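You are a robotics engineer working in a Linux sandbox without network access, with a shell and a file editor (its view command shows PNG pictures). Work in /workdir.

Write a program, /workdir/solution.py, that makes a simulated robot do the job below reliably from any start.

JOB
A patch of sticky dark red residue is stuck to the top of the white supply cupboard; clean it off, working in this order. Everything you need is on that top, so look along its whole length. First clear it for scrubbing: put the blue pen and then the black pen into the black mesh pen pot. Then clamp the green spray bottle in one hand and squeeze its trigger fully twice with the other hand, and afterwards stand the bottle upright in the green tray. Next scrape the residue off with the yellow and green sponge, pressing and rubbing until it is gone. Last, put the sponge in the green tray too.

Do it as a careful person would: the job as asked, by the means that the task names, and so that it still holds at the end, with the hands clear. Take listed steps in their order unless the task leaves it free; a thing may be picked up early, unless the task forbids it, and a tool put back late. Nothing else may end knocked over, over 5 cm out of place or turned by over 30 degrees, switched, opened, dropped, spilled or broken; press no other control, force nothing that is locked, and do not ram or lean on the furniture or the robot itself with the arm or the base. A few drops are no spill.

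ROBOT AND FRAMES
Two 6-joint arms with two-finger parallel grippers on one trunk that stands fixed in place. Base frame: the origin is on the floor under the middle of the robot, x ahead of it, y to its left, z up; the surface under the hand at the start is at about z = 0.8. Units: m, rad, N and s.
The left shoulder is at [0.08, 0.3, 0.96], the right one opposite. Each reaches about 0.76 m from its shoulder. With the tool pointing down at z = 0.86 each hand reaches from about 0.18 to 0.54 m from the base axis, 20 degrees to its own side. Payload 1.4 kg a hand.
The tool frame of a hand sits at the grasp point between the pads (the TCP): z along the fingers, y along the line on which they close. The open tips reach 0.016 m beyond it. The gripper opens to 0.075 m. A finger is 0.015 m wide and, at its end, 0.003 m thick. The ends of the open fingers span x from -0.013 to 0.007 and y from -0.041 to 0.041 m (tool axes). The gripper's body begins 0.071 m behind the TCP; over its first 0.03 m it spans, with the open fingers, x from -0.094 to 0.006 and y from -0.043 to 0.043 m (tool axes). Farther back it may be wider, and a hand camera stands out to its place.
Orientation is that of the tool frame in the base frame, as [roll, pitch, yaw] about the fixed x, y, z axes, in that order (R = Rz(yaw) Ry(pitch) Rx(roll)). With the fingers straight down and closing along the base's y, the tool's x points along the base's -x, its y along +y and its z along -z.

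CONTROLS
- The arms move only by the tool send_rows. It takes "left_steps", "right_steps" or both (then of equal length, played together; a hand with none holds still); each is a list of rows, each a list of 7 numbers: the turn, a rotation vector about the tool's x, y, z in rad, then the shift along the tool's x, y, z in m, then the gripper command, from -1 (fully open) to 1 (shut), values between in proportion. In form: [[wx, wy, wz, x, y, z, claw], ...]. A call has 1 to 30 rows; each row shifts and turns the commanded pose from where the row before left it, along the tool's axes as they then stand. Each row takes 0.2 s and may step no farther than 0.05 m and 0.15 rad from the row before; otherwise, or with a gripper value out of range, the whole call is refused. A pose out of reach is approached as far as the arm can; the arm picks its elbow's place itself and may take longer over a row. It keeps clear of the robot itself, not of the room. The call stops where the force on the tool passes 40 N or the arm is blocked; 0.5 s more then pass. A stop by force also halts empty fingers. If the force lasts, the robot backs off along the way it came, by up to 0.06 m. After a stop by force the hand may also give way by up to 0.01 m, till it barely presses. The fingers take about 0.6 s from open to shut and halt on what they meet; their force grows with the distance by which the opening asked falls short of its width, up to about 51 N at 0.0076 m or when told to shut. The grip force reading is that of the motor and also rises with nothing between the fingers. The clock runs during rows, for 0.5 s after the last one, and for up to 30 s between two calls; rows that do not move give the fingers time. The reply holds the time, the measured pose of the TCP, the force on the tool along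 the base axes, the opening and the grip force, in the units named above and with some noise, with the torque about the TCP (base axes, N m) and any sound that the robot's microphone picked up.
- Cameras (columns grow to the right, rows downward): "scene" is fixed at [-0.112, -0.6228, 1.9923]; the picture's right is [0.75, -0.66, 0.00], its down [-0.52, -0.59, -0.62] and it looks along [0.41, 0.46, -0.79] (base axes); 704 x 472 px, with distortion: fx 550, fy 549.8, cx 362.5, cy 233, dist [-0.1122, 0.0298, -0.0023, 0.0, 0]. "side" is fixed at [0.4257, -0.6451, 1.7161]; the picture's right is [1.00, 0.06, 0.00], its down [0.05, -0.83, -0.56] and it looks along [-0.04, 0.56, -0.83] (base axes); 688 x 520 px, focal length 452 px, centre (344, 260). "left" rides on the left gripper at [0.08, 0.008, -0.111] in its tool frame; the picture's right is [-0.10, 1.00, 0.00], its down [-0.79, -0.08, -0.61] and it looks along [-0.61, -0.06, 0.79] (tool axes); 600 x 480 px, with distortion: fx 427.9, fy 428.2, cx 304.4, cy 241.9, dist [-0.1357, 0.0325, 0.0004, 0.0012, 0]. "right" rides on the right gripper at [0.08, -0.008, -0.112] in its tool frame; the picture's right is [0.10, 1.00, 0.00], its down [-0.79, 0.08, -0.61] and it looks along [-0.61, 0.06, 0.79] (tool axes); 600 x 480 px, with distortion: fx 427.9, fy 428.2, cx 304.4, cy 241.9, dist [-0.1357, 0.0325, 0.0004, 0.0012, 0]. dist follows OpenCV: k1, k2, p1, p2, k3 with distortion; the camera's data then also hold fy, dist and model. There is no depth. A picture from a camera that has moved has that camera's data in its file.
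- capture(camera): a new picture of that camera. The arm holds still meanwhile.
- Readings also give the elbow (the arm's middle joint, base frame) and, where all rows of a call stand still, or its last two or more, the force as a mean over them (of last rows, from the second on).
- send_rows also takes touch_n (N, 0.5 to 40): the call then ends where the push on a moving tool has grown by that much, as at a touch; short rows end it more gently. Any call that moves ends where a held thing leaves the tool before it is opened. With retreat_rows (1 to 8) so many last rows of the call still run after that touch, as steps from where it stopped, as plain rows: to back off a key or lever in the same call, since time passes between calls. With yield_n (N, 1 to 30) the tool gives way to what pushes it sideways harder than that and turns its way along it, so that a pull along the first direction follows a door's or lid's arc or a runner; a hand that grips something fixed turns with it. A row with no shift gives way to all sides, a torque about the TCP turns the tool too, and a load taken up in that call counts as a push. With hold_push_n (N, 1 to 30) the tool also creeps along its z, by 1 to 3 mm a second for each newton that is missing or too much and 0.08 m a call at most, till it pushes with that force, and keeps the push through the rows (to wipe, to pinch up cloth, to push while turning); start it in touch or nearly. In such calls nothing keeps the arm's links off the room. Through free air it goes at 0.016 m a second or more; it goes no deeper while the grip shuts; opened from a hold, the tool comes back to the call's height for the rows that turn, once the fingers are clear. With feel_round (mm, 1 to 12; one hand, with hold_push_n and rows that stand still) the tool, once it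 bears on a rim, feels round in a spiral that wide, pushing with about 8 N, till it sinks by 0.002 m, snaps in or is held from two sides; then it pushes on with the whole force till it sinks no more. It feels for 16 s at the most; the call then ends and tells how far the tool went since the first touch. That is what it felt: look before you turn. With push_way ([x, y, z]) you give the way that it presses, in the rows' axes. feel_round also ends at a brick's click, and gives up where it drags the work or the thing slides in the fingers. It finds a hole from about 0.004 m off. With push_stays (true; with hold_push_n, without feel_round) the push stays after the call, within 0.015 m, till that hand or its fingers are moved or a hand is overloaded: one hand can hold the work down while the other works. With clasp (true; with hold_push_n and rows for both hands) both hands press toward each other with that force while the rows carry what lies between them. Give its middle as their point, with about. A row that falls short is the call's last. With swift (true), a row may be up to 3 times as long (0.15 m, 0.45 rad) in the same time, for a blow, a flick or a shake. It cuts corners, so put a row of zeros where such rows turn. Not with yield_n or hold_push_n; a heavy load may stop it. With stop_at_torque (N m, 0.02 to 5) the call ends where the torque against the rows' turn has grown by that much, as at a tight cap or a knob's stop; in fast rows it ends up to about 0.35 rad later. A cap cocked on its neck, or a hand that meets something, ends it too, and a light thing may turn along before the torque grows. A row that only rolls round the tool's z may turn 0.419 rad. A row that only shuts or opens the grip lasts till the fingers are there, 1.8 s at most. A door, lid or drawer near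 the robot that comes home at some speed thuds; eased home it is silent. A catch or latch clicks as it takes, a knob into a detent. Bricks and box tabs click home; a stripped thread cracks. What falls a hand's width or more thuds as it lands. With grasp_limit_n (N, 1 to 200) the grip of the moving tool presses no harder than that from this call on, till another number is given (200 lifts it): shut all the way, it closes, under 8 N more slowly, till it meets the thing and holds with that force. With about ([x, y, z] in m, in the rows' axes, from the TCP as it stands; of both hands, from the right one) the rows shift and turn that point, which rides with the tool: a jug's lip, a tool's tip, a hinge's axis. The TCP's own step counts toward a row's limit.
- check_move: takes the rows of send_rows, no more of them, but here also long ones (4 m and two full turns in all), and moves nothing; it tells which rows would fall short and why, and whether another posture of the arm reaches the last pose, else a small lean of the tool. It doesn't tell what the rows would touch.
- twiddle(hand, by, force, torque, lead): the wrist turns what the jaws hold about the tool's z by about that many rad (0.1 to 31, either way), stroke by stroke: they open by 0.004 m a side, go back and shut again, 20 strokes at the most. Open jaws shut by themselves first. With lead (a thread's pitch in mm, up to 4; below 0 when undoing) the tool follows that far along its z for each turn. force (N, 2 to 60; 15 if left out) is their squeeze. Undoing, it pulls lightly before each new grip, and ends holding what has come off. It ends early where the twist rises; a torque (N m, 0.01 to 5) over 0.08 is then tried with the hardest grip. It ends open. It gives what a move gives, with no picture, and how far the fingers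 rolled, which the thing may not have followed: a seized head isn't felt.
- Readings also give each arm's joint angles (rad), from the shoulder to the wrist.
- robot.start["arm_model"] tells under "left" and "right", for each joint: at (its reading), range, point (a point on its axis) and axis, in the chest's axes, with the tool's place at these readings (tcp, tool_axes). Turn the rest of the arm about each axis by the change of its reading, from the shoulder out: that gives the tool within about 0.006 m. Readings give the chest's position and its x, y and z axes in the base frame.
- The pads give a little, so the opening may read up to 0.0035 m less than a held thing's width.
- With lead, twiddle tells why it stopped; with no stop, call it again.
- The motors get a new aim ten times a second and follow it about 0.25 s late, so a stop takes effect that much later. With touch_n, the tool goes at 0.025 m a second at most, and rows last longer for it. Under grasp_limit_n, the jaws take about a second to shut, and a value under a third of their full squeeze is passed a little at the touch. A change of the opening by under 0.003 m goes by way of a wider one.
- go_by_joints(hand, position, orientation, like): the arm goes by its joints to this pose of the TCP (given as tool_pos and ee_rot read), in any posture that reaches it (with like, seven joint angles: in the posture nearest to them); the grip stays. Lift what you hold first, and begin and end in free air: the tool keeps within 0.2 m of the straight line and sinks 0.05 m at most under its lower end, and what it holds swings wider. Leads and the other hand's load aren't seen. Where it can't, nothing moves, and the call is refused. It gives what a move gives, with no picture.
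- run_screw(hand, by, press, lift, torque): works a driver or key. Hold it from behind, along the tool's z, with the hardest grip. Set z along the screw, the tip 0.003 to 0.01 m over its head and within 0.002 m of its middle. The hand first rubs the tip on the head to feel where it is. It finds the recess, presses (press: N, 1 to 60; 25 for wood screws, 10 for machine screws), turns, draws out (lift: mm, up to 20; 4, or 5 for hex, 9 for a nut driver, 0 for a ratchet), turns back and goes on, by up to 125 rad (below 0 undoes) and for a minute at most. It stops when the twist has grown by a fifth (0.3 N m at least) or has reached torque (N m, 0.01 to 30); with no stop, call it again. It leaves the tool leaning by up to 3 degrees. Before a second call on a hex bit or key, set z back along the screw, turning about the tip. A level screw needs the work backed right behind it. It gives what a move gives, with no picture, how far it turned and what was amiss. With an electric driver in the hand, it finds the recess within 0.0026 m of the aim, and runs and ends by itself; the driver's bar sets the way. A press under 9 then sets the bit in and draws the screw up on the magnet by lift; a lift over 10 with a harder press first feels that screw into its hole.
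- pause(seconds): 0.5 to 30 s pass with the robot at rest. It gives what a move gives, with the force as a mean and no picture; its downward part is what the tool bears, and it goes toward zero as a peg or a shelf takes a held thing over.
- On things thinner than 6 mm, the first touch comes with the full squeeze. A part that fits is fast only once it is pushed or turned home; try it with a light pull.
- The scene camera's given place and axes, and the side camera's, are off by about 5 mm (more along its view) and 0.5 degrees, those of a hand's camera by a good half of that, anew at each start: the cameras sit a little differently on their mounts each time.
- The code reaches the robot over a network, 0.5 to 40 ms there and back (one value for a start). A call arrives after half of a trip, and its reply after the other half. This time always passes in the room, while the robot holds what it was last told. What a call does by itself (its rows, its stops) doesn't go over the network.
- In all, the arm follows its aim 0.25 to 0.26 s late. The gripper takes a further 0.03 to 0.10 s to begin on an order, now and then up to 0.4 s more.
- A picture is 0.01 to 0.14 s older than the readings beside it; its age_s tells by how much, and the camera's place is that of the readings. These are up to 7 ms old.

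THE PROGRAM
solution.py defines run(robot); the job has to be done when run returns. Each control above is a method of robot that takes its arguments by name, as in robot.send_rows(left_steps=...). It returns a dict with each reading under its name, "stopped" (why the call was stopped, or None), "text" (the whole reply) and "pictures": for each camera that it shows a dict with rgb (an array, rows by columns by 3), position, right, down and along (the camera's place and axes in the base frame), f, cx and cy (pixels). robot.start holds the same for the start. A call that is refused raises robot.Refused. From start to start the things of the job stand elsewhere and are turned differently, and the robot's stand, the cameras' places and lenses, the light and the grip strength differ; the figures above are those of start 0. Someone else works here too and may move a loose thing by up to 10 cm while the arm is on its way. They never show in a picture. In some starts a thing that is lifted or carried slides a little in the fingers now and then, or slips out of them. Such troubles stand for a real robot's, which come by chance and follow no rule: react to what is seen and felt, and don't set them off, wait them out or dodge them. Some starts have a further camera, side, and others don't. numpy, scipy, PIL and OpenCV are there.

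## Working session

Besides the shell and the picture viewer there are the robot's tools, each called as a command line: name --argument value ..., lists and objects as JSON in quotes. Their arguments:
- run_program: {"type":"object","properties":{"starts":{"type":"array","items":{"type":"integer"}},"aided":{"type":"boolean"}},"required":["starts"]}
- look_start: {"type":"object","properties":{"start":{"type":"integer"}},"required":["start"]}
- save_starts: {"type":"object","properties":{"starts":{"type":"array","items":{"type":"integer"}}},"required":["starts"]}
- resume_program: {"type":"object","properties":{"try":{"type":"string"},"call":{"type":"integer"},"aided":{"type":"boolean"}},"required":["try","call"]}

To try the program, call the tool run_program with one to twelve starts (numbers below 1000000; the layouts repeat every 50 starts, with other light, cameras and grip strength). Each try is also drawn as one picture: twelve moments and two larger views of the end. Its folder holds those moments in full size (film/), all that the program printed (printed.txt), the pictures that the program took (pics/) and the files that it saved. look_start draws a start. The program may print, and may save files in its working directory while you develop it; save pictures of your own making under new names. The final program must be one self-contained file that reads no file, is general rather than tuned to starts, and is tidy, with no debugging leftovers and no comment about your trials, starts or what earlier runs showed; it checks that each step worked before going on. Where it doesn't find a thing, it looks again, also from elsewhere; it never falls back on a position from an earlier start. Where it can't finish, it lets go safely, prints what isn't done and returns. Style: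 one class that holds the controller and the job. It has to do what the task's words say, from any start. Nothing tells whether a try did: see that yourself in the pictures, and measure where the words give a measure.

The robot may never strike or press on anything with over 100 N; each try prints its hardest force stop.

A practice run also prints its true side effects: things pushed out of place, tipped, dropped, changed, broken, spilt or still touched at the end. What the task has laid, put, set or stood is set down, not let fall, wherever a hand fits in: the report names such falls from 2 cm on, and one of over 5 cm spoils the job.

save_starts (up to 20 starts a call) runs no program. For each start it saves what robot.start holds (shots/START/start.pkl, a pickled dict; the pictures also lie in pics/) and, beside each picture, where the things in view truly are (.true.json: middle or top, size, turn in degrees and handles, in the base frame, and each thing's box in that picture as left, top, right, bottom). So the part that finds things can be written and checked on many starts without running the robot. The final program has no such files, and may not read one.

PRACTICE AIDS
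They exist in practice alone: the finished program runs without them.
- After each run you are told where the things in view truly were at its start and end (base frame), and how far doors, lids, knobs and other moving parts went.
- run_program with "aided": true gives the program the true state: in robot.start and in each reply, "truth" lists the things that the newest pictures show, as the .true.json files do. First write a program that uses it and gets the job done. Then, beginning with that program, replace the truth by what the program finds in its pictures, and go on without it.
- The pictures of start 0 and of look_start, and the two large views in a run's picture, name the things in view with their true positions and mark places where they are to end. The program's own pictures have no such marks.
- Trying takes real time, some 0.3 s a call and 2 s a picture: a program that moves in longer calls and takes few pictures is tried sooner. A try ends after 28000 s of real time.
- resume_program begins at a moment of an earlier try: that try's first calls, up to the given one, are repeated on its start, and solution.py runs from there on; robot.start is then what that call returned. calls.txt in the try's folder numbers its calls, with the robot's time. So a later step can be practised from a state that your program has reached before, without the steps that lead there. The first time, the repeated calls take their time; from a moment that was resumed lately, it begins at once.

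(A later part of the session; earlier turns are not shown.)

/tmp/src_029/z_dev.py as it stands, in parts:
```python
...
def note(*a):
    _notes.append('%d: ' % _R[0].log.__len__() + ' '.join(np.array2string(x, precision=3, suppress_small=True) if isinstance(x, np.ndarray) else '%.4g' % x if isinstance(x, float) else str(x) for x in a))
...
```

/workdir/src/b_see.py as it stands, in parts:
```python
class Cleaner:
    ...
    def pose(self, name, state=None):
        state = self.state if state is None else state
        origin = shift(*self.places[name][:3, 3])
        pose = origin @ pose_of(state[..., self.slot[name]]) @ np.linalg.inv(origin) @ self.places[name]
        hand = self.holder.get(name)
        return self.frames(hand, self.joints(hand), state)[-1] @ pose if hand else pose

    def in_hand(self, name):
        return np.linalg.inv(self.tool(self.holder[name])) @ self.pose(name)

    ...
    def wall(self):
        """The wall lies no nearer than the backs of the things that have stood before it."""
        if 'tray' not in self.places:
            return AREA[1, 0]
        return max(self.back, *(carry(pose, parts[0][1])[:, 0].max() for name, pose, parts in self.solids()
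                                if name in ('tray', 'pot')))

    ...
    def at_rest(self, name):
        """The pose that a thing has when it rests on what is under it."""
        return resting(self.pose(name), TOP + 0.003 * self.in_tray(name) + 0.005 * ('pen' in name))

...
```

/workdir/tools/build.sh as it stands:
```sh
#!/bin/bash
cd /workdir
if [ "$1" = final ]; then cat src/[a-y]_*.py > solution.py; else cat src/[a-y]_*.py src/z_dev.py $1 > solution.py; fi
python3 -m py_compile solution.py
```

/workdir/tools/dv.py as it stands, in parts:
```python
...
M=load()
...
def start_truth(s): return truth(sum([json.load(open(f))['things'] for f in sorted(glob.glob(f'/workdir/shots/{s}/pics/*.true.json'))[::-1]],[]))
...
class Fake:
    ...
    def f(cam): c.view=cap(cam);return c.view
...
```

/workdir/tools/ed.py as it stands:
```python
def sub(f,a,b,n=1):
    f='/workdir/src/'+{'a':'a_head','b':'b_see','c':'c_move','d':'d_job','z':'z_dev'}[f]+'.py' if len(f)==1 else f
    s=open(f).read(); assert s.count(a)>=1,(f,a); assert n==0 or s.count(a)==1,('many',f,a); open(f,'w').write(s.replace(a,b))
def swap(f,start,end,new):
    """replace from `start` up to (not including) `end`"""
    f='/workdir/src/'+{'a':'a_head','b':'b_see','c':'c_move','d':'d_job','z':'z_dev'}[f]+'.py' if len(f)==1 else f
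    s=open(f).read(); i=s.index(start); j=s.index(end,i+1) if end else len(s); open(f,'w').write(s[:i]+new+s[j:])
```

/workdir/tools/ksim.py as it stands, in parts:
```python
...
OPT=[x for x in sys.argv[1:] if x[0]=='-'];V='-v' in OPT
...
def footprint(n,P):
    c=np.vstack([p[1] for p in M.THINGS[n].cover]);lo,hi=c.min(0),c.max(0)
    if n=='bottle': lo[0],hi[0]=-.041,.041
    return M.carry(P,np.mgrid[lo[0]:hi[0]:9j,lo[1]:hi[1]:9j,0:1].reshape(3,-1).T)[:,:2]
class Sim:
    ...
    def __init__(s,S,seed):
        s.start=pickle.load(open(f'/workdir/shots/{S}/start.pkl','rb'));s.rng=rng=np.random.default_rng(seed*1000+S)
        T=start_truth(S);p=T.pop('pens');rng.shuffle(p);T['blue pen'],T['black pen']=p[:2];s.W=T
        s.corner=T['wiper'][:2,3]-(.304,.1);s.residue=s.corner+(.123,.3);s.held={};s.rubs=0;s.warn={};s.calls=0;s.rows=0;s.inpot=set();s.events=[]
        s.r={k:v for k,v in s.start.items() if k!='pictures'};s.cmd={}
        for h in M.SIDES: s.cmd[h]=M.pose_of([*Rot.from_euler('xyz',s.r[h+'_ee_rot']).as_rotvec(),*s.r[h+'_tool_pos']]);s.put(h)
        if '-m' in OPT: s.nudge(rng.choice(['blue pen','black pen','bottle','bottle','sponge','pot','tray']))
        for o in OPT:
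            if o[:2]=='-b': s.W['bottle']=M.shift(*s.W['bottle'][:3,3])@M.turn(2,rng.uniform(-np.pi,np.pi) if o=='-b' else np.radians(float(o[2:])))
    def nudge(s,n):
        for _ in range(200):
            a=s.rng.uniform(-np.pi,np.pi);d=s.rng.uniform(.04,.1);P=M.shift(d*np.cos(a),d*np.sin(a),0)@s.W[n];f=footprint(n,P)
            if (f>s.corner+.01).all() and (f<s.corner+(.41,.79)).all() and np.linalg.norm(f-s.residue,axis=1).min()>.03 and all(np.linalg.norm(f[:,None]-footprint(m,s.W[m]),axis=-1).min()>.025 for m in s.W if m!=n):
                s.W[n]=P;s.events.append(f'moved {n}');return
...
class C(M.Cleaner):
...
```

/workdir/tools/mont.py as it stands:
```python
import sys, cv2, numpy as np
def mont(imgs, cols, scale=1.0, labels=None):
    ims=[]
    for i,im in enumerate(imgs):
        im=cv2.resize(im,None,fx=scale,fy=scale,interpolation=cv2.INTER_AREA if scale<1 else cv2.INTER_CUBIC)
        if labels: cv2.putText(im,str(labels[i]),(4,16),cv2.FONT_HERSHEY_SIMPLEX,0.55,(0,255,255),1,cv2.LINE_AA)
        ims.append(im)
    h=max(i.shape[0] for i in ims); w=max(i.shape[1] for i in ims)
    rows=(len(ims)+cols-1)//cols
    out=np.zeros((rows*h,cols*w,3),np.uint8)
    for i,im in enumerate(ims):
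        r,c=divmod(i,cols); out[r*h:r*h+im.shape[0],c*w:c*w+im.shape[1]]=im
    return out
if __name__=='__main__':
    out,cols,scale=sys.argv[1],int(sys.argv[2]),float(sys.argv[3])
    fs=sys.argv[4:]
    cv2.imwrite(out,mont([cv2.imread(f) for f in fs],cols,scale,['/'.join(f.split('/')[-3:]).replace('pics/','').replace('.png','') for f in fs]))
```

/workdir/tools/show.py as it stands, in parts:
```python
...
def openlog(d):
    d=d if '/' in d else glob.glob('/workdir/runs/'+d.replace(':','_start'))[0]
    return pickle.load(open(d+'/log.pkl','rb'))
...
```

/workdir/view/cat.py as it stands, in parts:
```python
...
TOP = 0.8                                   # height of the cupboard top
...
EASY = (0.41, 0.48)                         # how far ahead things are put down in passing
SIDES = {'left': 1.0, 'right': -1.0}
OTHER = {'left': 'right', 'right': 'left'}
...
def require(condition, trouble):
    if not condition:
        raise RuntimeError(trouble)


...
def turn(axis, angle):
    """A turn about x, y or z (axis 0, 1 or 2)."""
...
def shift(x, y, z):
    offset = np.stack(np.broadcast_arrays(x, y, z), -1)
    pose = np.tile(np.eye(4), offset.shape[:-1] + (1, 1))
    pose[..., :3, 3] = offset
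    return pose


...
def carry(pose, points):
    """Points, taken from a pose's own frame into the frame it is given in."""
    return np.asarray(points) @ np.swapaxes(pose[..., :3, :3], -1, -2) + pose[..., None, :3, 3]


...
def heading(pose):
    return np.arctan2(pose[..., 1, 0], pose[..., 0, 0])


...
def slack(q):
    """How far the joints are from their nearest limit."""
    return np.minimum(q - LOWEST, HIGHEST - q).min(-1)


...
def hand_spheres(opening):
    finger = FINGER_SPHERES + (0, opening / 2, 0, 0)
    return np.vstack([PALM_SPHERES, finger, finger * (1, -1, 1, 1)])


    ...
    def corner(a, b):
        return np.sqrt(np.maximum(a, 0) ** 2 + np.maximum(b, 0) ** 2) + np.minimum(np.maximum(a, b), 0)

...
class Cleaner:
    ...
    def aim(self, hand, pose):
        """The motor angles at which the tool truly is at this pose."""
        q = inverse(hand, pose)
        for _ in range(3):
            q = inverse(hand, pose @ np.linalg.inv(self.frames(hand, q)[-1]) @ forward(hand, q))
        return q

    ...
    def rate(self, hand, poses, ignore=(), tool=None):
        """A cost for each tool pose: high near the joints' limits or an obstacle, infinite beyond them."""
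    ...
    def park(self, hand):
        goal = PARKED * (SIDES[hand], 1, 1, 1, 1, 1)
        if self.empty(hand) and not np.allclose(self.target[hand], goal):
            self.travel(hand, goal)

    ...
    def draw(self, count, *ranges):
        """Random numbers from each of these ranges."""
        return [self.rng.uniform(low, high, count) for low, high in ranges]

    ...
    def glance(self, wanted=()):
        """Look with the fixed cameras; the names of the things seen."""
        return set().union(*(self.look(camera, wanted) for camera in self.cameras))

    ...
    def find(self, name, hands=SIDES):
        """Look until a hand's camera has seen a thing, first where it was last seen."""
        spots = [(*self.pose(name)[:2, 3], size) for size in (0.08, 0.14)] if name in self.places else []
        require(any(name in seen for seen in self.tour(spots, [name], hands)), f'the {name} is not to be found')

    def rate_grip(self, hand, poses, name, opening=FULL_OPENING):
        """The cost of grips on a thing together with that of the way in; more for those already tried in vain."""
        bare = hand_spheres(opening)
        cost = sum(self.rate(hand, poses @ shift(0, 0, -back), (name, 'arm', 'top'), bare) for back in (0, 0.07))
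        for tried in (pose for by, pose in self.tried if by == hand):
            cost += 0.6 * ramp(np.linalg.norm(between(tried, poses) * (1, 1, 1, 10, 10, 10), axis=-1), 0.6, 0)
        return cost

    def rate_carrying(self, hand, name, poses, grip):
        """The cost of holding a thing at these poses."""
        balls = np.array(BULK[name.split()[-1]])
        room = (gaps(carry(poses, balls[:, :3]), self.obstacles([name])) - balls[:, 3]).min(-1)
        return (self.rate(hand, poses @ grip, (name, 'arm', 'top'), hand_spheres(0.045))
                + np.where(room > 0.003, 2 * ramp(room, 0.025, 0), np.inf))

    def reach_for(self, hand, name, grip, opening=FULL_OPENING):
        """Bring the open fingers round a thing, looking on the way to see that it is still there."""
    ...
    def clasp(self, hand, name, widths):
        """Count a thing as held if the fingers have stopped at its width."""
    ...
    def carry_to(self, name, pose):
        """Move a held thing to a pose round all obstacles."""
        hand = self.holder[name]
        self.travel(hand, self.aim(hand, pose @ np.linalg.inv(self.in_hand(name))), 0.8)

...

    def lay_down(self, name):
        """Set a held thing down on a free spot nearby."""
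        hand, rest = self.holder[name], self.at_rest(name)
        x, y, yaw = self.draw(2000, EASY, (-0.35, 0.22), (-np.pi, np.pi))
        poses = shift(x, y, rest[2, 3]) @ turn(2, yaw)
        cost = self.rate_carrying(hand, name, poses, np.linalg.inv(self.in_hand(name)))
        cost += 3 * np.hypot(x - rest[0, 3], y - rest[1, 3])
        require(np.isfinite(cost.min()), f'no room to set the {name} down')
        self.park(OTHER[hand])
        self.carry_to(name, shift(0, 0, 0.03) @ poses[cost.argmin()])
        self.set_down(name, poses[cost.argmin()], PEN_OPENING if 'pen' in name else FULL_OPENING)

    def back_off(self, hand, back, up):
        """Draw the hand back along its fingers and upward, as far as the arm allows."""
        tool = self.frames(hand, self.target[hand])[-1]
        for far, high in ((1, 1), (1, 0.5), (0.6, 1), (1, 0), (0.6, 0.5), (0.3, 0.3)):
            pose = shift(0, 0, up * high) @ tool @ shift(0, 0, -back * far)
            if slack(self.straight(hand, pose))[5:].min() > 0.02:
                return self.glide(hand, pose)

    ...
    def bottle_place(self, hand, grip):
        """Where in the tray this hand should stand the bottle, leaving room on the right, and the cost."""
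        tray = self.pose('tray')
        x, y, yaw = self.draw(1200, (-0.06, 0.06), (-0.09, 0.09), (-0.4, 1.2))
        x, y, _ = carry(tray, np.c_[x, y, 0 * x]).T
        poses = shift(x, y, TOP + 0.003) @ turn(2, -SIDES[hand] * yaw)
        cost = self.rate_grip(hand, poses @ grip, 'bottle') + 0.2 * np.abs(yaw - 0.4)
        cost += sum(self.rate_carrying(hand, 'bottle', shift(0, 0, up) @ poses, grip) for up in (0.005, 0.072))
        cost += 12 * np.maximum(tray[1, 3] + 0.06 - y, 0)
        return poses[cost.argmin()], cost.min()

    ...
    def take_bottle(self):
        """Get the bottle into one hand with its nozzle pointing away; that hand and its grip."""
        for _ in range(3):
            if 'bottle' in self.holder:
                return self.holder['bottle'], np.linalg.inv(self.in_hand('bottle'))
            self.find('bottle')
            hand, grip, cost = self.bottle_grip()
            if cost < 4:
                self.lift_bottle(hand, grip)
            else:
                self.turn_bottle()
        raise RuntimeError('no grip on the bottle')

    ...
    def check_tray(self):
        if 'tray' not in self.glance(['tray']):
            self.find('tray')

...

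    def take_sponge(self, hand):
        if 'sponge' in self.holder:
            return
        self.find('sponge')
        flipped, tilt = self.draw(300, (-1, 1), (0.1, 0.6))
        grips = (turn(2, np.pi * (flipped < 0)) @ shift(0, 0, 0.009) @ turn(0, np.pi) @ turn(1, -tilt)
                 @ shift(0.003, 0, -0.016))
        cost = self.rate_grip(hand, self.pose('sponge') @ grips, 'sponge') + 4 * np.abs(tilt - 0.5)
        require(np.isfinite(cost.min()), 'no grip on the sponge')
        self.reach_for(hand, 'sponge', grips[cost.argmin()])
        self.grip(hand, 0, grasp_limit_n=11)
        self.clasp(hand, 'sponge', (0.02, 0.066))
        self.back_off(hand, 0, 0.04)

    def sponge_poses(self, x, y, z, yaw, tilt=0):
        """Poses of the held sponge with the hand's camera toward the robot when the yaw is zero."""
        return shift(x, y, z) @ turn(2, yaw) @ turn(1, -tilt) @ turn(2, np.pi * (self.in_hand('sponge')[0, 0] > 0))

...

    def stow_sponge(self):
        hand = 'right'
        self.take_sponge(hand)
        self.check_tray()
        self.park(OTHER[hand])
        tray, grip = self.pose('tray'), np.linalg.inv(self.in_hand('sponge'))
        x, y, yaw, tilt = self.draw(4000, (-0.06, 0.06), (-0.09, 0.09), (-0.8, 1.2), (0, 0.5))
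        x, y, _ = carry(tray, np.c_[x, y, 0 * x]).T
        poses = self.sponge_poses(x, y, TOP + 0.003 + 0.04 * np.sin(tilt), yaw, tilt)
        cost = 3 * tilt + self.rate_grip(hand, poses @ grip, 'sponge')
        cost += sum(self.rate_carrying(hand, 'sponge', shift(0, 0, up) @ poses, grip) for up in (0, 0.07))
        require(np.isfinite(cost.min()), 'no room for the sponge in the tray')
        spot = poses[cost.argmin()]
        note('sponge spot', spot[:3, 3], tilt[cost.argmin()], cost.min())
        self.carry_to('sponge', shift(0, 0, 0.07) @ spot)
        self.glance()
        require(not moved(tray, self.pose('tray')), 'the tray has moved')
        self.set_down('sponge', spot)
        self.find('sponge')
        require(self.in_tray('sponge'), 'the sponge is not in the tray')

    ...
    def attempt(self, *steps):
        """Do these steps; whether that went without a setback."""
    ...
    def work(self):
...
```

```bash
cd /workdir && export OMP_NUM_THREADS=1 && cat runs/031_start57/notes.txt; python3 tools/show.py 031:57; python3 tools/show.py 031:57 pics 1:22 -s.8 -h
```

```text
4: black pen spot 3.211
9: check pen True [-0.004 -0.001 -0.001 -0.004 -0.    -0.001]
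1 r 28 travel<inspect<survey<tour<find<pot_pen t136 [0.605 0.065 1.011] miss [0 0 5] op 0.0751 gf 0 F [-10  -8  -4] 
2 PIC right inspect<survey<tour<find<pot_pen<stow_pen :: pot 8 -3 -0 | bla* 9 -1 -4 t78/78 
3 r 28 travel<park<pot_pen<stow_pen<attempt t144 [ 0.154 -0.557  1.164] miss [-1 -2 -1] op 0.0751 gf 0 F [-2  0 -2] 
4 l 7 travel<carry_to<pot_pen<stow_pen<attempt t147 [0.662 0.367 1.077] miss [-1  1 -9] op 0.0083 gf 28 F [ 0  0 -2] 
5 l 9 travel<carry_to<pot_pen<stow_pen<attempt t149 [0.684 0.277 1.062] miss [-2  1  3] op 0.0083 gf 28 F [-8 -1 -2] 
6 r 28 travel<inspect<check_pen<pot_pen<stow_pen<at t156 [0.498 0.128 1.148] miss [-1 -3  7] op 0.0751 gf 0 F [1 0 2] 
7 PIC right inspect<check_pen<pot_pen<stow_pen<attempt :: pot 8 -3 -0 | bla* 11 -1 2 t85/95 
8 r 28 travel<park<check_pen<pot_pen<stow_pen<attem t163 [ 0.155 -0.556  1.164] miss [-1  0 -2] op 0.0751 gf 0 F [3 0 5] 
9 PIC scene glance<pot_pen<stow_pen<attempt :: tra 8 -4 0 | bot 7 -3 0 | spo 8 -5 0 | pot 8 -3 -0 UNSEEN
10 PIC side glance<pot_pen<stow_pen<attempt :: tra 8 -4 0 | bot 7 -3 -0 | spo 8 -5 0 | pot 8 -3 -0 UNSEEN
11 l 6 glide<bring<pot_pen<stow_pen<attempt t166 [0.683 0.28  1.015] miss [ 0  1 -5] op 0.0083 gf 28 F [7 0 1] 
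12 l 3 settle<pot_pen<stow_pen<attempt t167 [0.682 0.281 1.016] miss [-1  1 -5] op 0.0083 gf 28 F [ 4  0 -1] 
13 l 3 settle<pot_pen<stow_pen<attempt t168 [0.682 0.278 1.017] miss [-1 -2 -4] op 0.0083 gf 28 F [ 0  0 -3] 
14 l 3 settle<pot_pen<stow_pen<attempt t170 [0.683 0.281 1.021] miss [0 1 0] op 0.0083 gf 29 F [-6 -2 -2] 
15 l 11 glide<bring<pot_pen<stow_pen<attempt t172 [0.678 0.288 0.931] miss [ 1  1 10] op 0.0083 gf 28 F [-2 -1  2] 
16 PIC left pot_pen<stow_pen<attempt :: pot 8 -3 0 UNSEEN
17 l 3 grip<pot_pen<stow_pen<attempt t174 [0.677 0.285 0.931] miss [1 1 9] op 0.0244 gf 0 F [-1 -1  1] 
18 l 6 glide<back_off<pot_pen<stow_pen<attempt t176 [0.639 0.314 0.984] miss [ 0  0 -3] op 0.0244 gf 0 F [ 3 -1 -1] 
19 l 7 travel<inspect<stow_pen<attempt t178 [0.635 0.32  1.021] miss [-1 -2 -8] op 0.0750 gf 0 F [2 1 0] 
20 l 8 travel<inspect<stow_pen<attempt t181 [0.595 0.334 0.978] miss [-1 -1  3] op 0.0750 gf 0 F [-9 -1 -2] 
21 PIC left inspect<stow_pen<attempt :: tra 8 -4 0 | pot 8 -3 0 
22 PIC scene glance :: tra 8 -4 0 | bot 7 -3 -0 | spo 7 -5 0 | pot 7 -3 -0 
23 PIC side glance :: tra 8 -4 0 | bot 7 -3 -0 | spo 7 -5 0 | pot 7 -3 -0 
```

View /workdir/view/a.png

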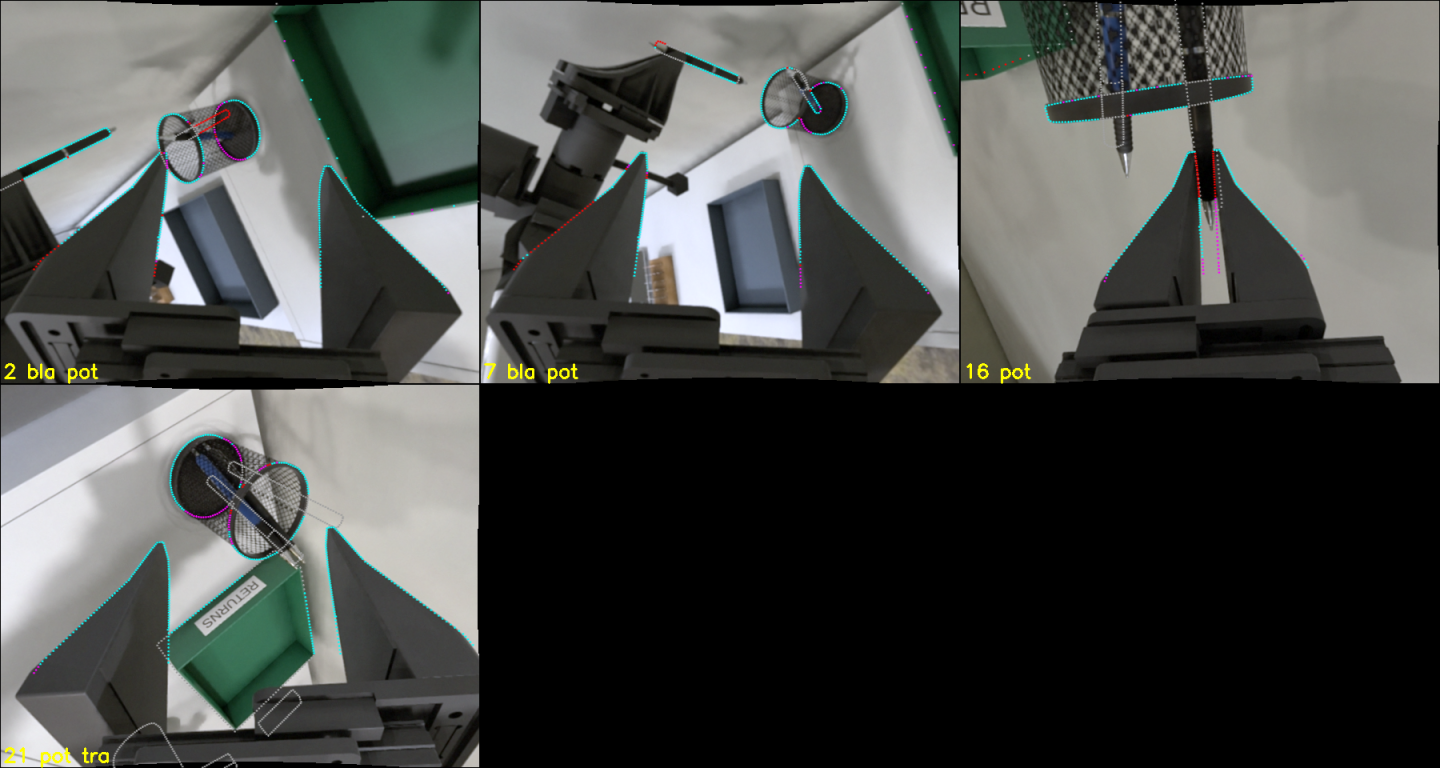

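```bash
cd /workdir && export OMP_NUM_THREADS=1 && timeout 500 python3 tools/ksim.py 3 -v 2>&1 | grep -n -B6 -A6 "no free" | cut -c1-200 | head -60
```

```text
102-NOTE squeeze 0.052 True
103-93 r 3 grip<squeeze [0.408 0.045 0.987] [ 0.972  0.312  2.352 -1.138  0.587 -0.025]
104-94 r 3 grip<squeeze [0.408 0.045 0.987] [ 0.972  0.312  2.352 -1.138  0.587 -0.025]
105-NOTE squeeze 0.052 True
106-95 r 3 grip<squeeze [0.408 0.045 0.987] [ 0.972  0.312  2.352 -1.138  0.587 -0.025]
107-96 r 6 back_off<squeeze [0.343 0.018 0.984] [ 1.109  0.156  2.587 -1.222  0.723 -0.033]
108:setback: no free way for the right arm
109:NOTE SETBACK no free way for the right arm
110-97 r 3 grip<recover [0.343 0.018 0.984] [ 1.109  0.156  2.587 -1.222  0.723 -0.033]
111:setback: no free way for the right arm
112:NOTE SETBACK no free way for the right arm
113-98 r 3 grip<recover [0.343 0.018 0.984] [ 1.109  0.156  2.587 -1.222  0.723 -0.033]
114-99 r 8 travel<park<stow_bottle [ 0.347 -0.055  1.019] [ 0.804 -0.392  2.557 -0.358  0.223 -0.002]
115-100 r 18 travel<park<stow_bottle [ 0.157 -0.55   1.159] [-1.2 -0.5  1.7  1.  -0.  -0. ]
116-NOTE bottle spot [0.607 0.052 0.803] 0.0001823693272224647
117-101 l 3 stow_bottle [0.407 0.062 1.048] [-0.386 -0.025  1.882  0.378  0.681  0.458]
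118-102 l 3 stow_bottle [0.407 0.062 1.073] [-0.386 -0.024  1.782  0.478  0.681  0.458]
```

```bash
cd /workdir && export OMP_NUM_THREADS=1 && (python3 tools/ksim.py 0:29 > /tmp/k0.txt 2>&1; python3 tools/ksim.py 0:29 -m -b -s3 > /tmp/k1.txt 2>&1); cat /tmp/k0.txt /tmp/k1.txt | sed 's/ *!pot_pen<stow_pen:pot -0.0[0-9]*//' | grep -vE '\) all done\|[^!]*$'; wc -l /tmp/k0.txt /tmp/k1.txt
```

```text
Still running in the background as job /tmp/bash_jobs.1000/ecd23a4cb453 (pid 7493).
```

```bash
cat /tmp/bash_jobs.1000/ecd23a4cb453/stdout | cut -c1-330
```

```text
3/0 b(0.40 0.04 3) no free way for the right arm x2; all done| bla 0.00, spo 0.16 | pg0.4 pg5.2 sp0.3 pg0.2 bg0.4 bs0.0 ss1.3 | rows 1515 cpu 40
2/3 b(0.49 0.00 68) no room for the sponge in the tray x8; not done: the sponge into the tray| moved black pen, spo 0.00 | pg0.3 pg0.1 bg1.7 bs1.1 | rows 1418 cpu 33
  30 /tmp/k0.txt
  30 /tmp/k1.txt
  60 total
```

```bash
cd /workdir && export OMP_NUM_THREADS=1 && grep -o 'ss[0-9.]*' /tmp/k0.txt | tr '\n' ' '; echo; grep -o 'ss[0-9.]*' /tmp/k1.txt | tr '\n' ' '; echo; python3 - <<'EOF'
import sys;sys.path.insert(0,'/workdir/tools')
from dv import *
for s in range(30):
    T=start_truth(s);print(s,T['tray'][:2,3],round(np.degrees(M.heading(T['tray']))),T['wiper'][:2,3])
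EOF
timeout 500 python3 tools/ksim.py 2 -m -b -s3 -v 2>&1 | grep -E "NOTE bottle|set_down" | tail -8
```

```text
ss1.2 ss2.0 ss5.2 ss1.3 ss1.1 ss1.2 ss1.1 ss1.4 ss1.7 ss2.3 ss1.3 ss0.5 ss1.4 ss2.4 ss0.5 ss1.6 ss1.0 ss1.2 ss1.6 ss2.1 ss0.4 ss1.4 ss0.4 ss1.2 ss1.7 ss1.4 ss1.3 ss1.8 ss6.1 ss1.1 
ss1.1 ss1.2 ss2.3 ss1.1 ss1.8 ss1.4 ss2.3 ss4.2 ss2.4 ss1.2 ss0.8 ss1.0 ss2.6 ss1.1 ss1.9 ss1.1 ss1.7 ss2.0 ss2.4 ss0.4 ss1.3 ss0.8 ss1.1 ss1.4 ss1.5 ss0.7 ss2.7 ss5.7 ss1.1 
0 [ 0.624 -0.085] -178 [ 0.62 -0.4 ]
1 [0.638 0.034] -175 [ 0.62 -0.35]
2 [0.678 0.078] -178 [ 0.67 -0.3 ]
3 [ 0.62 -0.01] 180 [ 0.62 -0.35]
4 [ 0.612 -0.124] 2 [ 0.62 -0.4 ]
5 [ 0.57 -0.01] 180 [ 0.57 -0.35]
6 [ 0.619 -0.033] -176 [ 0.62 -0.35]
7 [ 0.62 -0.01] 180 [ 0.62 -0.35]
8 [0.617 0.047] -180 [ 0.62 -0.35]
9 [ 0.67 -0.01] 180 [ 0.67 -0.35]
10 [ 0.57 -0.01] 180 [ 0.57 -0.35]
11 [ 0.581 -0.08 ] -8 [ 0.57 -0.4 ]
12 [ 0.62 -0.06] 180 [ 0.62 -0.4 ]
13 [ 0.67 -0.01] 180 [ 0.67 -0.35]
14 [ 0.57 -0.06] 180 [ 0.57 -0.4 ]
15 [0.632 0.017] -6 [ 0.62 -0.35]
16 [ 0.62 -0.06] 180 [ 0.62 -0.4 ]
17 [ 0.643 -0.093] 177 [ 0.62 -0.4 ]
18 [0.62 0.04] 180 [ 0.62 -0.3 ]
19 [ 0.67 -0.01] 180 [ 0.67 -0.35]
20 [ 0.57 -0.01] 180 [ 0.57 -0.35]
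21 [ 0.62 -0.01] 180 [ 0.62 -0.35]
22 [ 0.57 -0.06] 180 [ 0.57 -0.4 ]
23 [ 0.57 -0.01] 180 [ 0.57 -0.35]
24 [ 0.639 -0.03 ] 3 [ 0.62 -0.35]
25 [ 0.62 -0.01] 180 [ 0.62 -0.35]
26 [ 0.582 -0.032] -5 [ 0.57 -0.4 ]
27 [0.638 0.046] 1 [ 0.62 -0.35]
28 [0.612 0.017] -94 [ 0.62 -0.35]
29 [ 0.573 -0.093] 178 [ 0.57 -0.4 ]
217 r 3 set_down<lay_down [ 0.459 -0.296  0.808] [-0.068  0.478  1.972  0.338 -0.363 -0.766]
218 r 3 set_down<lay_down [ 0.459 -0.296  0.803] [-0.068  0.49   1.978  0.32  -0.363 -0.766]
219 r 3 set_down<lay_down [ 0.459 -0.296  0.798] [-0.068  0.501  1.984  0.302 -0.363 -0.766]
220 r 3 set_down<lay_down [ 0.459 -0.296  0.793] [-0.068  0.514  1.989  0.285 -0.363 -0.766]
221 r 3 set_down<lay_down [ 0.459 -0.296  0.788] [-0.068  0.526  1.995  0.267 -0.363 -0.766]
222 r 3 set_down<lay_down [ 0.459 -0.296  0.788] [-0.068  0.526  1.995  0.267 -0.363 -0.766]
223 r 3 grip<set_down<lay_down [ 0.459 -0.296  0.788] [-0.068  0.526  1.995  0.267 -0.363 -0.766]
224 r 6 back_off<set_down<lay_down [ 0.434 -0.32   0.869] [-0.139  0.29   1.959  0.565 -0.387 -0.838]
```

```bash
cd /workdir && cat > /tmp/e4.py <<'EOF'
import sys;sys.path.insert(0,'/workdir/tools')
from ed import *
sub('d','''    def lay_down(self, name):
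        """Set a held thing down on a free spot nearby."""
        hand, rest = self.holder[name], self.at_rest(name)
        x, y, yaw = self.draw(2000, EASY, (-0.35, 0.22), (-np.pi, np.pi))
''','''    def lay_down(self, name, across=(-0.35, 0.22)):
        """Set a held thing down on the nearest free spot in this range of y."""
        hand, rest = self.holder[name], self.at_rest(name)
        x, y, yaw = self.draw(2000, EASY, across, (-np.pi, np.pi))
''')
swap('d','    def take_sponge(self, hand):','    def sponge_poses','''    def take_sponge(self, *hands):
        """Get the sponge into the first of these hands that can reach it, unless it is held already."""
        if 'sponge' in self.holder:
            return
        self.find('sponge')
        flipped, tilt = self.draw(300, (-1, 1), (0.1, 0.6))
        grips = (turn(2, np.pi * (flipped < 0)) @ shift(0, 0, 0.009) @ turn(0, np.pi) @ turn(1, -tilt)
                 @ shift(0.003, 0, -0.016))
        costs = {hand: self.rate_grip(hand, self.pose('sponge') @ grips, 'sponge') + 4 * np.abs(tilt - 0.5)
                 for hand in hands}
        hand = next((hand for hand in hands if np.isfinite(costs[hand].min())), None)
        require(hand, 'no grip on the sponge')
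        self.reach_for(hand, 'sponge', grips[costs[hand].argmin()])
        self.grip(hand, 0, grasp_limit_n=11)
        self.clasp(hand, 'sponge', (0.02, 0.066))
        self.back_off(hand, 0, 0.04)

''')
swap('d','    def stow_sponge(self):',"        self.carry_to('sponge', shift(0, 0, 0.07) @ spot)",'''    def sponge_place(self):
        """Where in the tray the held sponge should be put, or None if its hand cannot get there."""
        hand, grip = self.holder['sponge'], np.linalg.inv(self.in_hand('sponge'))
        x, y, yaw, tilt = self.draw(4000, (-0.06, 0.06), (-0.09, 0.09), (-0.8, 1.2), (0, 0.5))
        x, y, _ = carry(self.pose('tray'), np.c_[x, y, 0 * x]).T
        poses = self.sponge_poses(x, y, TOP + 0.003 + 0.04 * np.sin(tilt), -SIDES[hand] * yaw, tilt)
        cost = 3 * tilt + self.rate_grip(hand, poses @ grip, 'sponge')
        cost += sum(self.rate_carrying(hand, 'sponge', shift(0, 0, up) @ poses, grip) for up in (0, 0.07))
        note('sponge spot', hand, poses[cost.argmin()][:3, 3], tilt[cost.argmin()], cost.min())
        return poses[cost.argmin()] if np.isfinite(cost.min()) else None

    def stow_sponge(self):
        self.take_sponge('right', 'left')
        self.check_tray()
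        if self.holder['sponge'] == 'right' and self.sponge_place() is None:
            self.lay_down('sponge', (0.02, 0.12))
            self.take_sponge('left')
        self.park(OTHER[self.holder['sponge']])
        tray, spot = self.pose('tray'), self.sponge_place()
        require(spot is not None, 'no room for the sponge in the tray')
''')
sub('/workdir/tools/ksim.py',"""        s.corner=T['wiper']""","""        if '-r' in OPT: s.W=T=s.shuffle(rng)
        s.corner=T['wiper']""")
sub('/workdir/tools/ksim.py',"""    def nudge(s,n):""","""    def shuffle(s,rng):
        Ts=[start_truth(k) for k in range(30)]
        for T in Ts: p=T.pop('pens');rng.shuffle(p);T['blue pen'],T['black pen']=p[:2]
        w=np.array([.62,-.35])+rng.choice([-.05,0,.05],2);corner=w-(.304,.1);res=corner+(.123,.3)
        while 1:
            W={}
            for n in ('wiper','tray','pot','bottle','sponge','blue pen','black pen'):
                for _ in range(50):
                    T=Ts[rng.integers(30)];j=n!='wiper';P=M.shift(*(w-T['wiper'][:2,3]+j*rng.normal(0,.012,2)),0)@T[n]@M.turn(2,j*rng.normal(0,.04 if n=='tray' else .4));f=footprint(n,P)
                    if not j or (f>corner+.005).all() and (f<corner+(.415,.795)).all() and np.linalg.norm(f-res,axis=1).min()>.03 and all(np.linalg.norm(f[:,None]-footprint(m,W[m]),axis=-1).min()>.022 for m in W): W[n]=P;break
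            if len(W)==7: return W
    def nudge(s,n):""")
EOF
python3 /tmp/e4.py; export OMP_NUM_THREADS=1; timeout 280 python3 tools/ksim.py 2 28 -m -b -s3;  timeout 280 python3 tools/ksim.py 0:5 -r -s5
```

```text
2/3 b(0.49 0.00 68) no grip on the sponge; no room for the sponge in the tray x5; all done| moved black pen, spo 0.00, spo 0.00, spo 0.49 | pg0.3 pg0.1 bg1.7 bs1.1 ssinf ssinf ssinf ssinf ssinf ssinf ssinf ss9.4 | rows 1741 cpu 35 !pot_pen<stow_pen:pot -0.042
28/3 b(0.39 -0.05 -98) all done| moved black pen, spo 0.46 | pg1.4 pg0.2 bg0.7 bs0.3 ss5.7 ss5.7 | rows 1457 cpu 31 !pot_pen<stow_pen:pot -0.042
0/5 b(0.44 -0.01 -70) all done| spo 0.36 | pg0.8 pg1.2 bg0.5 bs0.0 ss3.4 ss3.1 | rows 1411 cpu 30 !pot_pen<stow_pen:pot -0.045
1/5 b(0.43 -0.11 -48) all done| spo 0.05 | pg0.4 pg0.6 bg0.4 bs0.1 ss1.2 ss1.2 | rows 1355 cpu 30 !pot_pen<stow_pen:pot -0.042
2/5 b(0.44 -0.10 -174) all done| spo 0.24 | pg0.3 pg2.3 bginf tb1.9 bg0.7 bs0.0 ss1.6 ss1.5 | rows 1675 cpu 24 !pot_pen<stow_pen:pot -0.042
3/5 b(0.39 0.01 -33) all done| spo 0.32 | pg0.3 pg1.6 bg0.4 bs0.0 ss1.5 ss1.6 | rows 1407 cpu 24 !pot_pen<stow_pen:pot -0.042
4/5 b(0.36 -0.04 152) all done| spo 0.13 | pg1.9 pg0.4 bginf tb3.6 bg1.4 bs0.0 ss1.3 ss1.3 | rows 1661 cpu 29 !pot_pen<stow_pen:pot -0.042
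5/5 b(0.41 -0.03 -151) all done| blu 0.00, spo 0.23 | pg5.1 sp0.5 pg0.2 pg0.6 bginf tb1.9 bg0.3 bs0.0 ss1.4 ss1.7 | rows 1758 cpu 28 !pot_pen<stow_pen:pot -0.038
```

```bash
cd /workdir && export OMP_NUM_THREADS=1 && cat > /tmp/t44.py <<'EOF'
import sys;sys.argv=['x','-m','-b'];sys.path.insert(0,'/workdir/tools')
from ksim import *
M.note=lambda *a:None
s=Sim(2,3);c=s.c=C(s)
class Stop(Exception): pass
def stop(): raise Stop
c.stow_sponge=stop
try: c.work()
except Stop: pass
print('bottle',c.pose('bottle')[:3,3],np.degrees(M.heading(c.pose('bottle'))),'tray',c.pose('tray')[:3,3],'wall',c.wall())
grip=np.linalg.inv(c.in_hand('sponge'));print(grip)
del c.stow_sponge
c.park('left')
for hand in ('right','left'):
  for lift in (0,.012):
    x,y,yaw,tilt=c.draw(20000,(-.06,.06),(-.09,.09),(-.8,1.2),(0,.7));x,y,_=M.carry(c.pose('tray'),np.c_[x,y,0*x]).T
    poses=c.sponge_poses(x,y,M.TOP+.003+lift+.04*np.sin(tilt),-M.SIDES[hand]*yaw,tilt)
    parts=[c.rate(hand,poses@grip@M.shift(0,0,-b),('sponge','arm','top'),M.hand_spheres(.075)) for b in (0,.07)]+[c.rate_carrying(hand,'sponge',M.shift(0,0,u)@poses,grip) for u in (0,.07)]
    reach=M.slack(c.aim(hand,poses@grip))>.05
    tot=sum(parts);ok=np.isfinite(tot);print(hand,lift,'reach',reach.sum(),[np.isfinite(p).sum() for p in parts],ok.sum())
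    for k in np.argsort(tot)[:3]:
        if ok[k]: print('   ',x[k].round(3),y[k].round(3),yaw[k].round(2),tilt[k].round(2),[p[k].round(1) for p in parts],c.aim(hand,poses[k]@grip))
EOF
python3 /tmp/t44.py
```

```text
bottle [0.65  0.059 0.8  ] 25.557924073897787 tray [0.678 0.078 0.8  ] wall 0.7824071320161043
[[-0.877  0.     0.481 -0.01 ]
 [ 0.     1.     0.    -0.   ]
 [-0.481  0.    -0.877  0.022]
 [ 0.     0.     0.     1.   ]]
right 0 reach 2989 [np.int64(0), np.int64(3628), np.int64(0), np.int64(162)] 0
right 0.012 reach 2802 [np.int64(10), np.int64(3489), np.int64(0), np.int64(147)] 0
left 0 reach 10132 [np.int64(30), np.int64(7198), np.int64(200), np.int64(2064)] 0
left 0.012 reach 9775 [np.int64(271), np.int64(7075), np.int64(447), np.int64(2084)] 45
    0.708 0.136 0.71 0.54 [np.float64(1.4), np.float64(0.7), np.float64(2.0), np.float64(0.1)] [-0.132  1.035  1.103  0.048  0.49   0.32 ]
    0.642 0.148 -0.12 0.54 [np.float64(1.7), np.float64(0.2), np.float64(2.6), np.float64(0.0)] [-0.366  0.759  1.638 -0.238 -0.417 -0.264]
    0.717 0.138 0.62 0.56 [np.float64(1.5), np.float64(0.3), np.float64(2.4), np.float64(0.3)] [-0.146  1.03   1.138 -0.035  0.406  0.243]
```

```bash
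cd /workdir && cat > /tmp/e5.py <<'EOF'
import sys;sys.path.insert(0,'/workdir/tools')
from ed import *
sub('d','''        cost += 12 * np.maximum(tray[1, 3] + 0.06 - y, 0)
''','''        cost += np.interp(y - tray[1, 3], (-0.1, 0.01, 0.035, 0.06), (8, 4, 0.3, 0))
''')
sub('d','            if cost < 4:\n','            if cost < 4 + 3 * self.failures:\n')
sub('d','''        poses = self.sponge_poses(x, y, TOP + 0.003 + 0.04 * np.sin(tilt), -SIDES[hand] * yaw, tilt)
''','''        z = TOP + 0.003 + 0.04 * np.sin(tilt) + 0.004 * min(self.failures, 3)
        poses = self.sponge_poses(x, y, z, -SIDES[hand] * yaw, tilt)
''')
sub('/workdir/tools/ksim.py',"""        if '-m' in OPT:""","""        if '-t' in OPT: s.W['tray']=M.shift(s.corner[0]+.31,s.corner[1]+.5+rng.uniform(0,.04),.8)@M.turn(2,rng.uniform(-.05,.05));s.W['pot']=M.shift(s.corner[0]+.3,s.corner[1]+.73,.8)
        if '-m' in OPT:""")
EOF
python3 /tmp/e5.py; export OMP_NUM_THREADS=1; timeout 280 python3 tools/ksim.py 2 28 -m -b -s3;  timeout 280 python3 tools/ksim.py 2 9 13 19 18 2 -t -s5
```

```text
2/3 b(0.49 0.00 68) no room for the sponge in the tray; all done| moved black pen, spo 0.46 | pg0.3 pg0.1 bg3.8 bs2.7 ss6.0 ssinf ss5.9 ss5.0 | rows 1470 cpu 30 !pot_pen<stow_pen:pot -0.042
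28/3 b(0.39 -0.05 -98) all done| moved black pen, spo 0.46 | pg1.4 pg0.2 bg0.7 bs0.3 ss5.7 ss5.7 | rows 1457 cpu 34 !pot_pen<stow_pen:pot -0.042
2/5 b(0.49 0.00 0) all done| spo 0.00, spo 0.29 | pg0.2 pg0.1 bg0.4 bs0.0 ssinf ss1.7 | rows 1468 cpu 29 !pot_pen<stow_pen:pot -0.042
9/5 b(0.49 0.04 -34) all done| spo 0.49 | pg0.2 pg0.3 bg0.4 bs0.1 ss5.4 ss5.4 | rows 1358 cpu 27 !pot_pen<stow_pen:pot -0.042
13/5 b(0.49 -0.03 -5) all done| blu 0.00, spo 0.45 | pg4.7 sp0.2 pg0.1 pg1.2 bg0.3 bs0.0 ss5.2 ss5.0 | rows 1433 cpu 25 !back_off<lift_pen<take_pen:tray 0.001 !pot_pen<stow_pen:pot -0.040
19/5 b(0.52 -0.01 -92) all done| spo 0.42 | pg1.9 pg0.4 bg0.6 bs0.0 ss4.2 ss4.2 | rows 1396 cpu 22 !pot_pen<stow_pen:pot -0.044
18/5 b(0.43 0.00 -176) all done| blu 0.00, spo 0.41 | pginf sp0.7 pg0.1 pg0.2 bginf tb1.9 bg0.3 bs0.0 ss3.5 ss3.3 | rows 1756 cpu 33 !back_off<lift_pen<take_pen:pot -0.002 !pot_pen<stow_pen:pot -0.038
2/5 b(0.49 0.00 0) all done| spo 0.00, spo 0.29 | pg0.2 pg0.1 bg0.4 bs0.0 ssinf ss1.7 | rows 1468 cpu 24 !pot_pen<stow_pen:pot -0.042
```

```bash
cd /workdir && cat > /tmp/e6.py <<'EOF'
import sys;sys.path.insert(0,'/workdir/tools')
from ed import *
swap('d',"        if self.holder['sponge'] == 'right' and self.sponge_place() is None:","        self.carry_to('sponge', shift(0, 0, 0.07) @ spot)",'''        spot = self.sponge_place()
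        if spot is None and self.holder['sponge'] == 'right':
            self.lay_down('sponge', (0.02, 0.12))
            self.take_sponge('left')
            spot = self.sponge_place()
        require(spot is not None, 'no room for the sponge in the tray')
        tray = self.pose('tray')
        self.park(OTHER[self.holder['sponge']])
''')
EOF
python3 /tmp/e6.py; export OMP_NUM_THREADS=1; python3 tools/show.py 029:52 1 2 >/dev/null; python3 - <<'EOF'
import sys;sys.path.insert(0,'/workdir/tools')
from show import *
L=openlog('029:52')
print([ (i,e[0],e[3]['fn'][:6]) for i,e in enumerate(L) if e[3] and 'stow_sponge' in e[3]['fn']][:2])
EOF
cat runs/029_start52/notes.txt
```

```text
[(216, 'capture', ['capture', 'look', 'glance', 'check_tray', 'stow_sponge', 'attempt']), (217, 'capture', ['capture', 'look', 'glance', 'check_tray', 'stow_sponge', 'attempt'])]
16: pen grip 0.1427
26: blue pen spot 0.6223
42: pen grip 0.2555
53: black pen spot 3
71: bottle grips [0.583 0.456 0.622 1.712 2.916   inf]
101: squeeze 0.0527 True
103: squeeze 0.0526 True
109: bottle spot [0.659 0.134 0.803] 0.01261
182: marks 58 0.08617 0.004906
213: marks 0 0.0131 0.04663
215: marks 0 0.01668 0
218: sponge spot [0.678 0.023 0.821] 0.4776 4.842
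```

```bash
cd /workdir && cat > tools/x_sp.py <<'EOF'
RESUME=('029_start52', 216)
def _main(c):
    real = c.sponge_place
    c.sponge_place = lambda: None if c.holder['sponge'] == 'right' else real()
    for _ in range(5):
        if c.attempt(c.stow_sponge): break
        c.failures += 1
        c.attempt(c.recover)
    c.park('left'); c.park('right')
    c.glance()
EOF
tools/build.sh tools/x_sp.py
```

```text
(no output)
```

resume_program --try "029_start52" --call 216 --aided true

```text
start 52: the program crashed; ended at 422 s after 38 calls; force stops 0; side effects: none; picture: runs/032_start52/film.png
truly, at the start (base frame, m): pen middle [0.426, 0.318, 0.805], turned -73.0 degrees; pen pot middle [0.665, 0.341, 0.849], turned -31.0 degrees; pen middle [0.51, 0.224, 0.805], turned -109.0 degrees; small spray bottle middle [0.498, 0.0, 0.912], turned -180.0 degrees; small spray bottle trigger middle [0.529, 0.0, 0.98], turned to -0.0 degrees (shut 0.0, open 20.0); returns tray top [0.678, 0.078, 0.803], turned 2.0 degrees; sponge middle [0.527, -0.317, 0.816]; returns tray middle [0.678, 0.078, 0.825], turned -178.0 degrees; whiteboard wiper middle [0.67, -0.3, 0.814], turned -180.0 degrees; packed tray middle [0.526, 0.6, 0.755], turned -90.0 degrees; right supply cupboard door middle [0.375, -0.199, 0.541], turned to 0.0 degrees (shut 0.0, open 108.0); left supply cupboard door middle [0.375, 0.199, 0.541], turned to 0.0 degrees (shut 0.0, open 108.0)
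truly, at the end (base frame, m): pen middle [0.671, 0.342, 0.862], turned -160.0 degrees; pen pot middle [0.665, 0.341, 0.849], turned -31.0 degrees; pen middle [0.684, 0.36, 0.873], turned -10.0 degrees; small spray bottle middle [0.663, 0.137, 0.915], turned 154.0 degrees; small spray bottle trigger middle [0.69, 0.124, 0.983], turned to -0.0 degrees (shut 0.0, open 20.0); returns tray top [0.678, 0.078, 0.803], turned 2.0 degrees; sponge middle [0.674, 0.018, 0.819]; returns tray middle [0.678, 0.078, 0.825], turned -178.0 degrees
truly, parts that move: small spray bottle trigger turns from 0 (shut) to 20 (open) degrees: -0 at the start, -0 to 20 on the way, -0 at the end; right supply cupboard door turns from 0 (shut) to 108 (open) degrees: 0 at the start, 0 to 0 on the way, 0 at the end; left supply cupboard door turns from 0 (shut) to 108 (open) degrees: 0 at the start, 0 to 0 on the way, 0 at the end
Traceback (most recent call last):
  File "solution.py", line 1676, in run
    _pk.dump(rec.log, open('log.pkl', 'wb'))
    ~~~~~~~~^^^^^^^^^^^^^^^^^^^^^^^^^^^^^^^^
AttributeError: Can't get local object '_main.<locals>.<lambda>'
```

View /workdir/runs/032_start52/film.png

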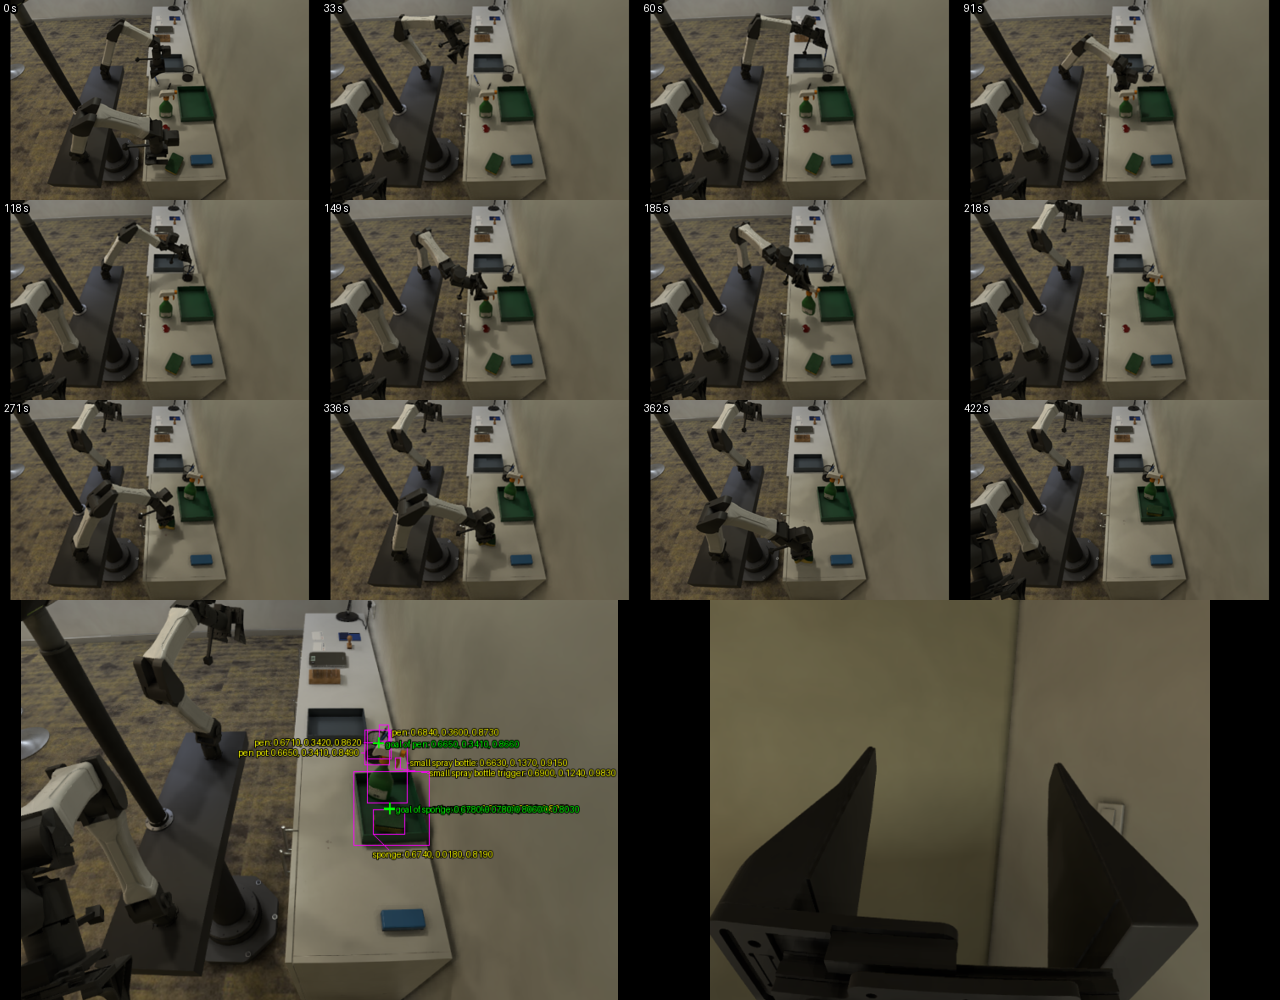

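```bash
cd /workdir && export OMP_NUM_THREADS=1 && (for s in 11 12; do python3 tools/ksim.py 0:29 -r -s$s; done; python3 tools/ksim.py 0:29 -r -m -b -s13; python3 tools/ksim.py 0:29 -r -m -s14) > /tmp/k2.txt 2>&1; cat /tmp/k2.txt | sed 's/ *!pot_pen<stow_pen:pot -0.0[0-9]*//' | grep -vE '\) all done\|[^!]*$' | cut -c1-400; wc -l /tmp/k2.txt
```

```text
Still running in the background as job /tmp/bash_jobs.1000/2b8b2ce94e88 (pid 8086).
```

```bash
cd /workdir && ls runs/032_start52/film | head -20; cat /tmp/t8.py; export OMP_NUM_THREADS=1; python3 /tmp/t8.py 029:52
```

```text
00_0s.png
01_33s.png
02_60s.png
03_91s.png
04_118s.png
05_149s.png
06_185s.png
07_218s.png
08_271s.png
09_336s.png
10_362s.png
11_422s.png
import sys;sys.path.insert(0,'/workdir/tools')
from show import *
ims=[]
for d in sys.argv[1:]:
    L=openlog(d)
    for i,(n,kw,rep,note) in enumerate(L):
        if n=='capture' and 'marks' in note['fn']:
            ims.append(rectified(L,i,note['snap']['residue'],.11,.0005))
cv2.imwrite('view/a.png',mont(ims[:16],4,.9))
```

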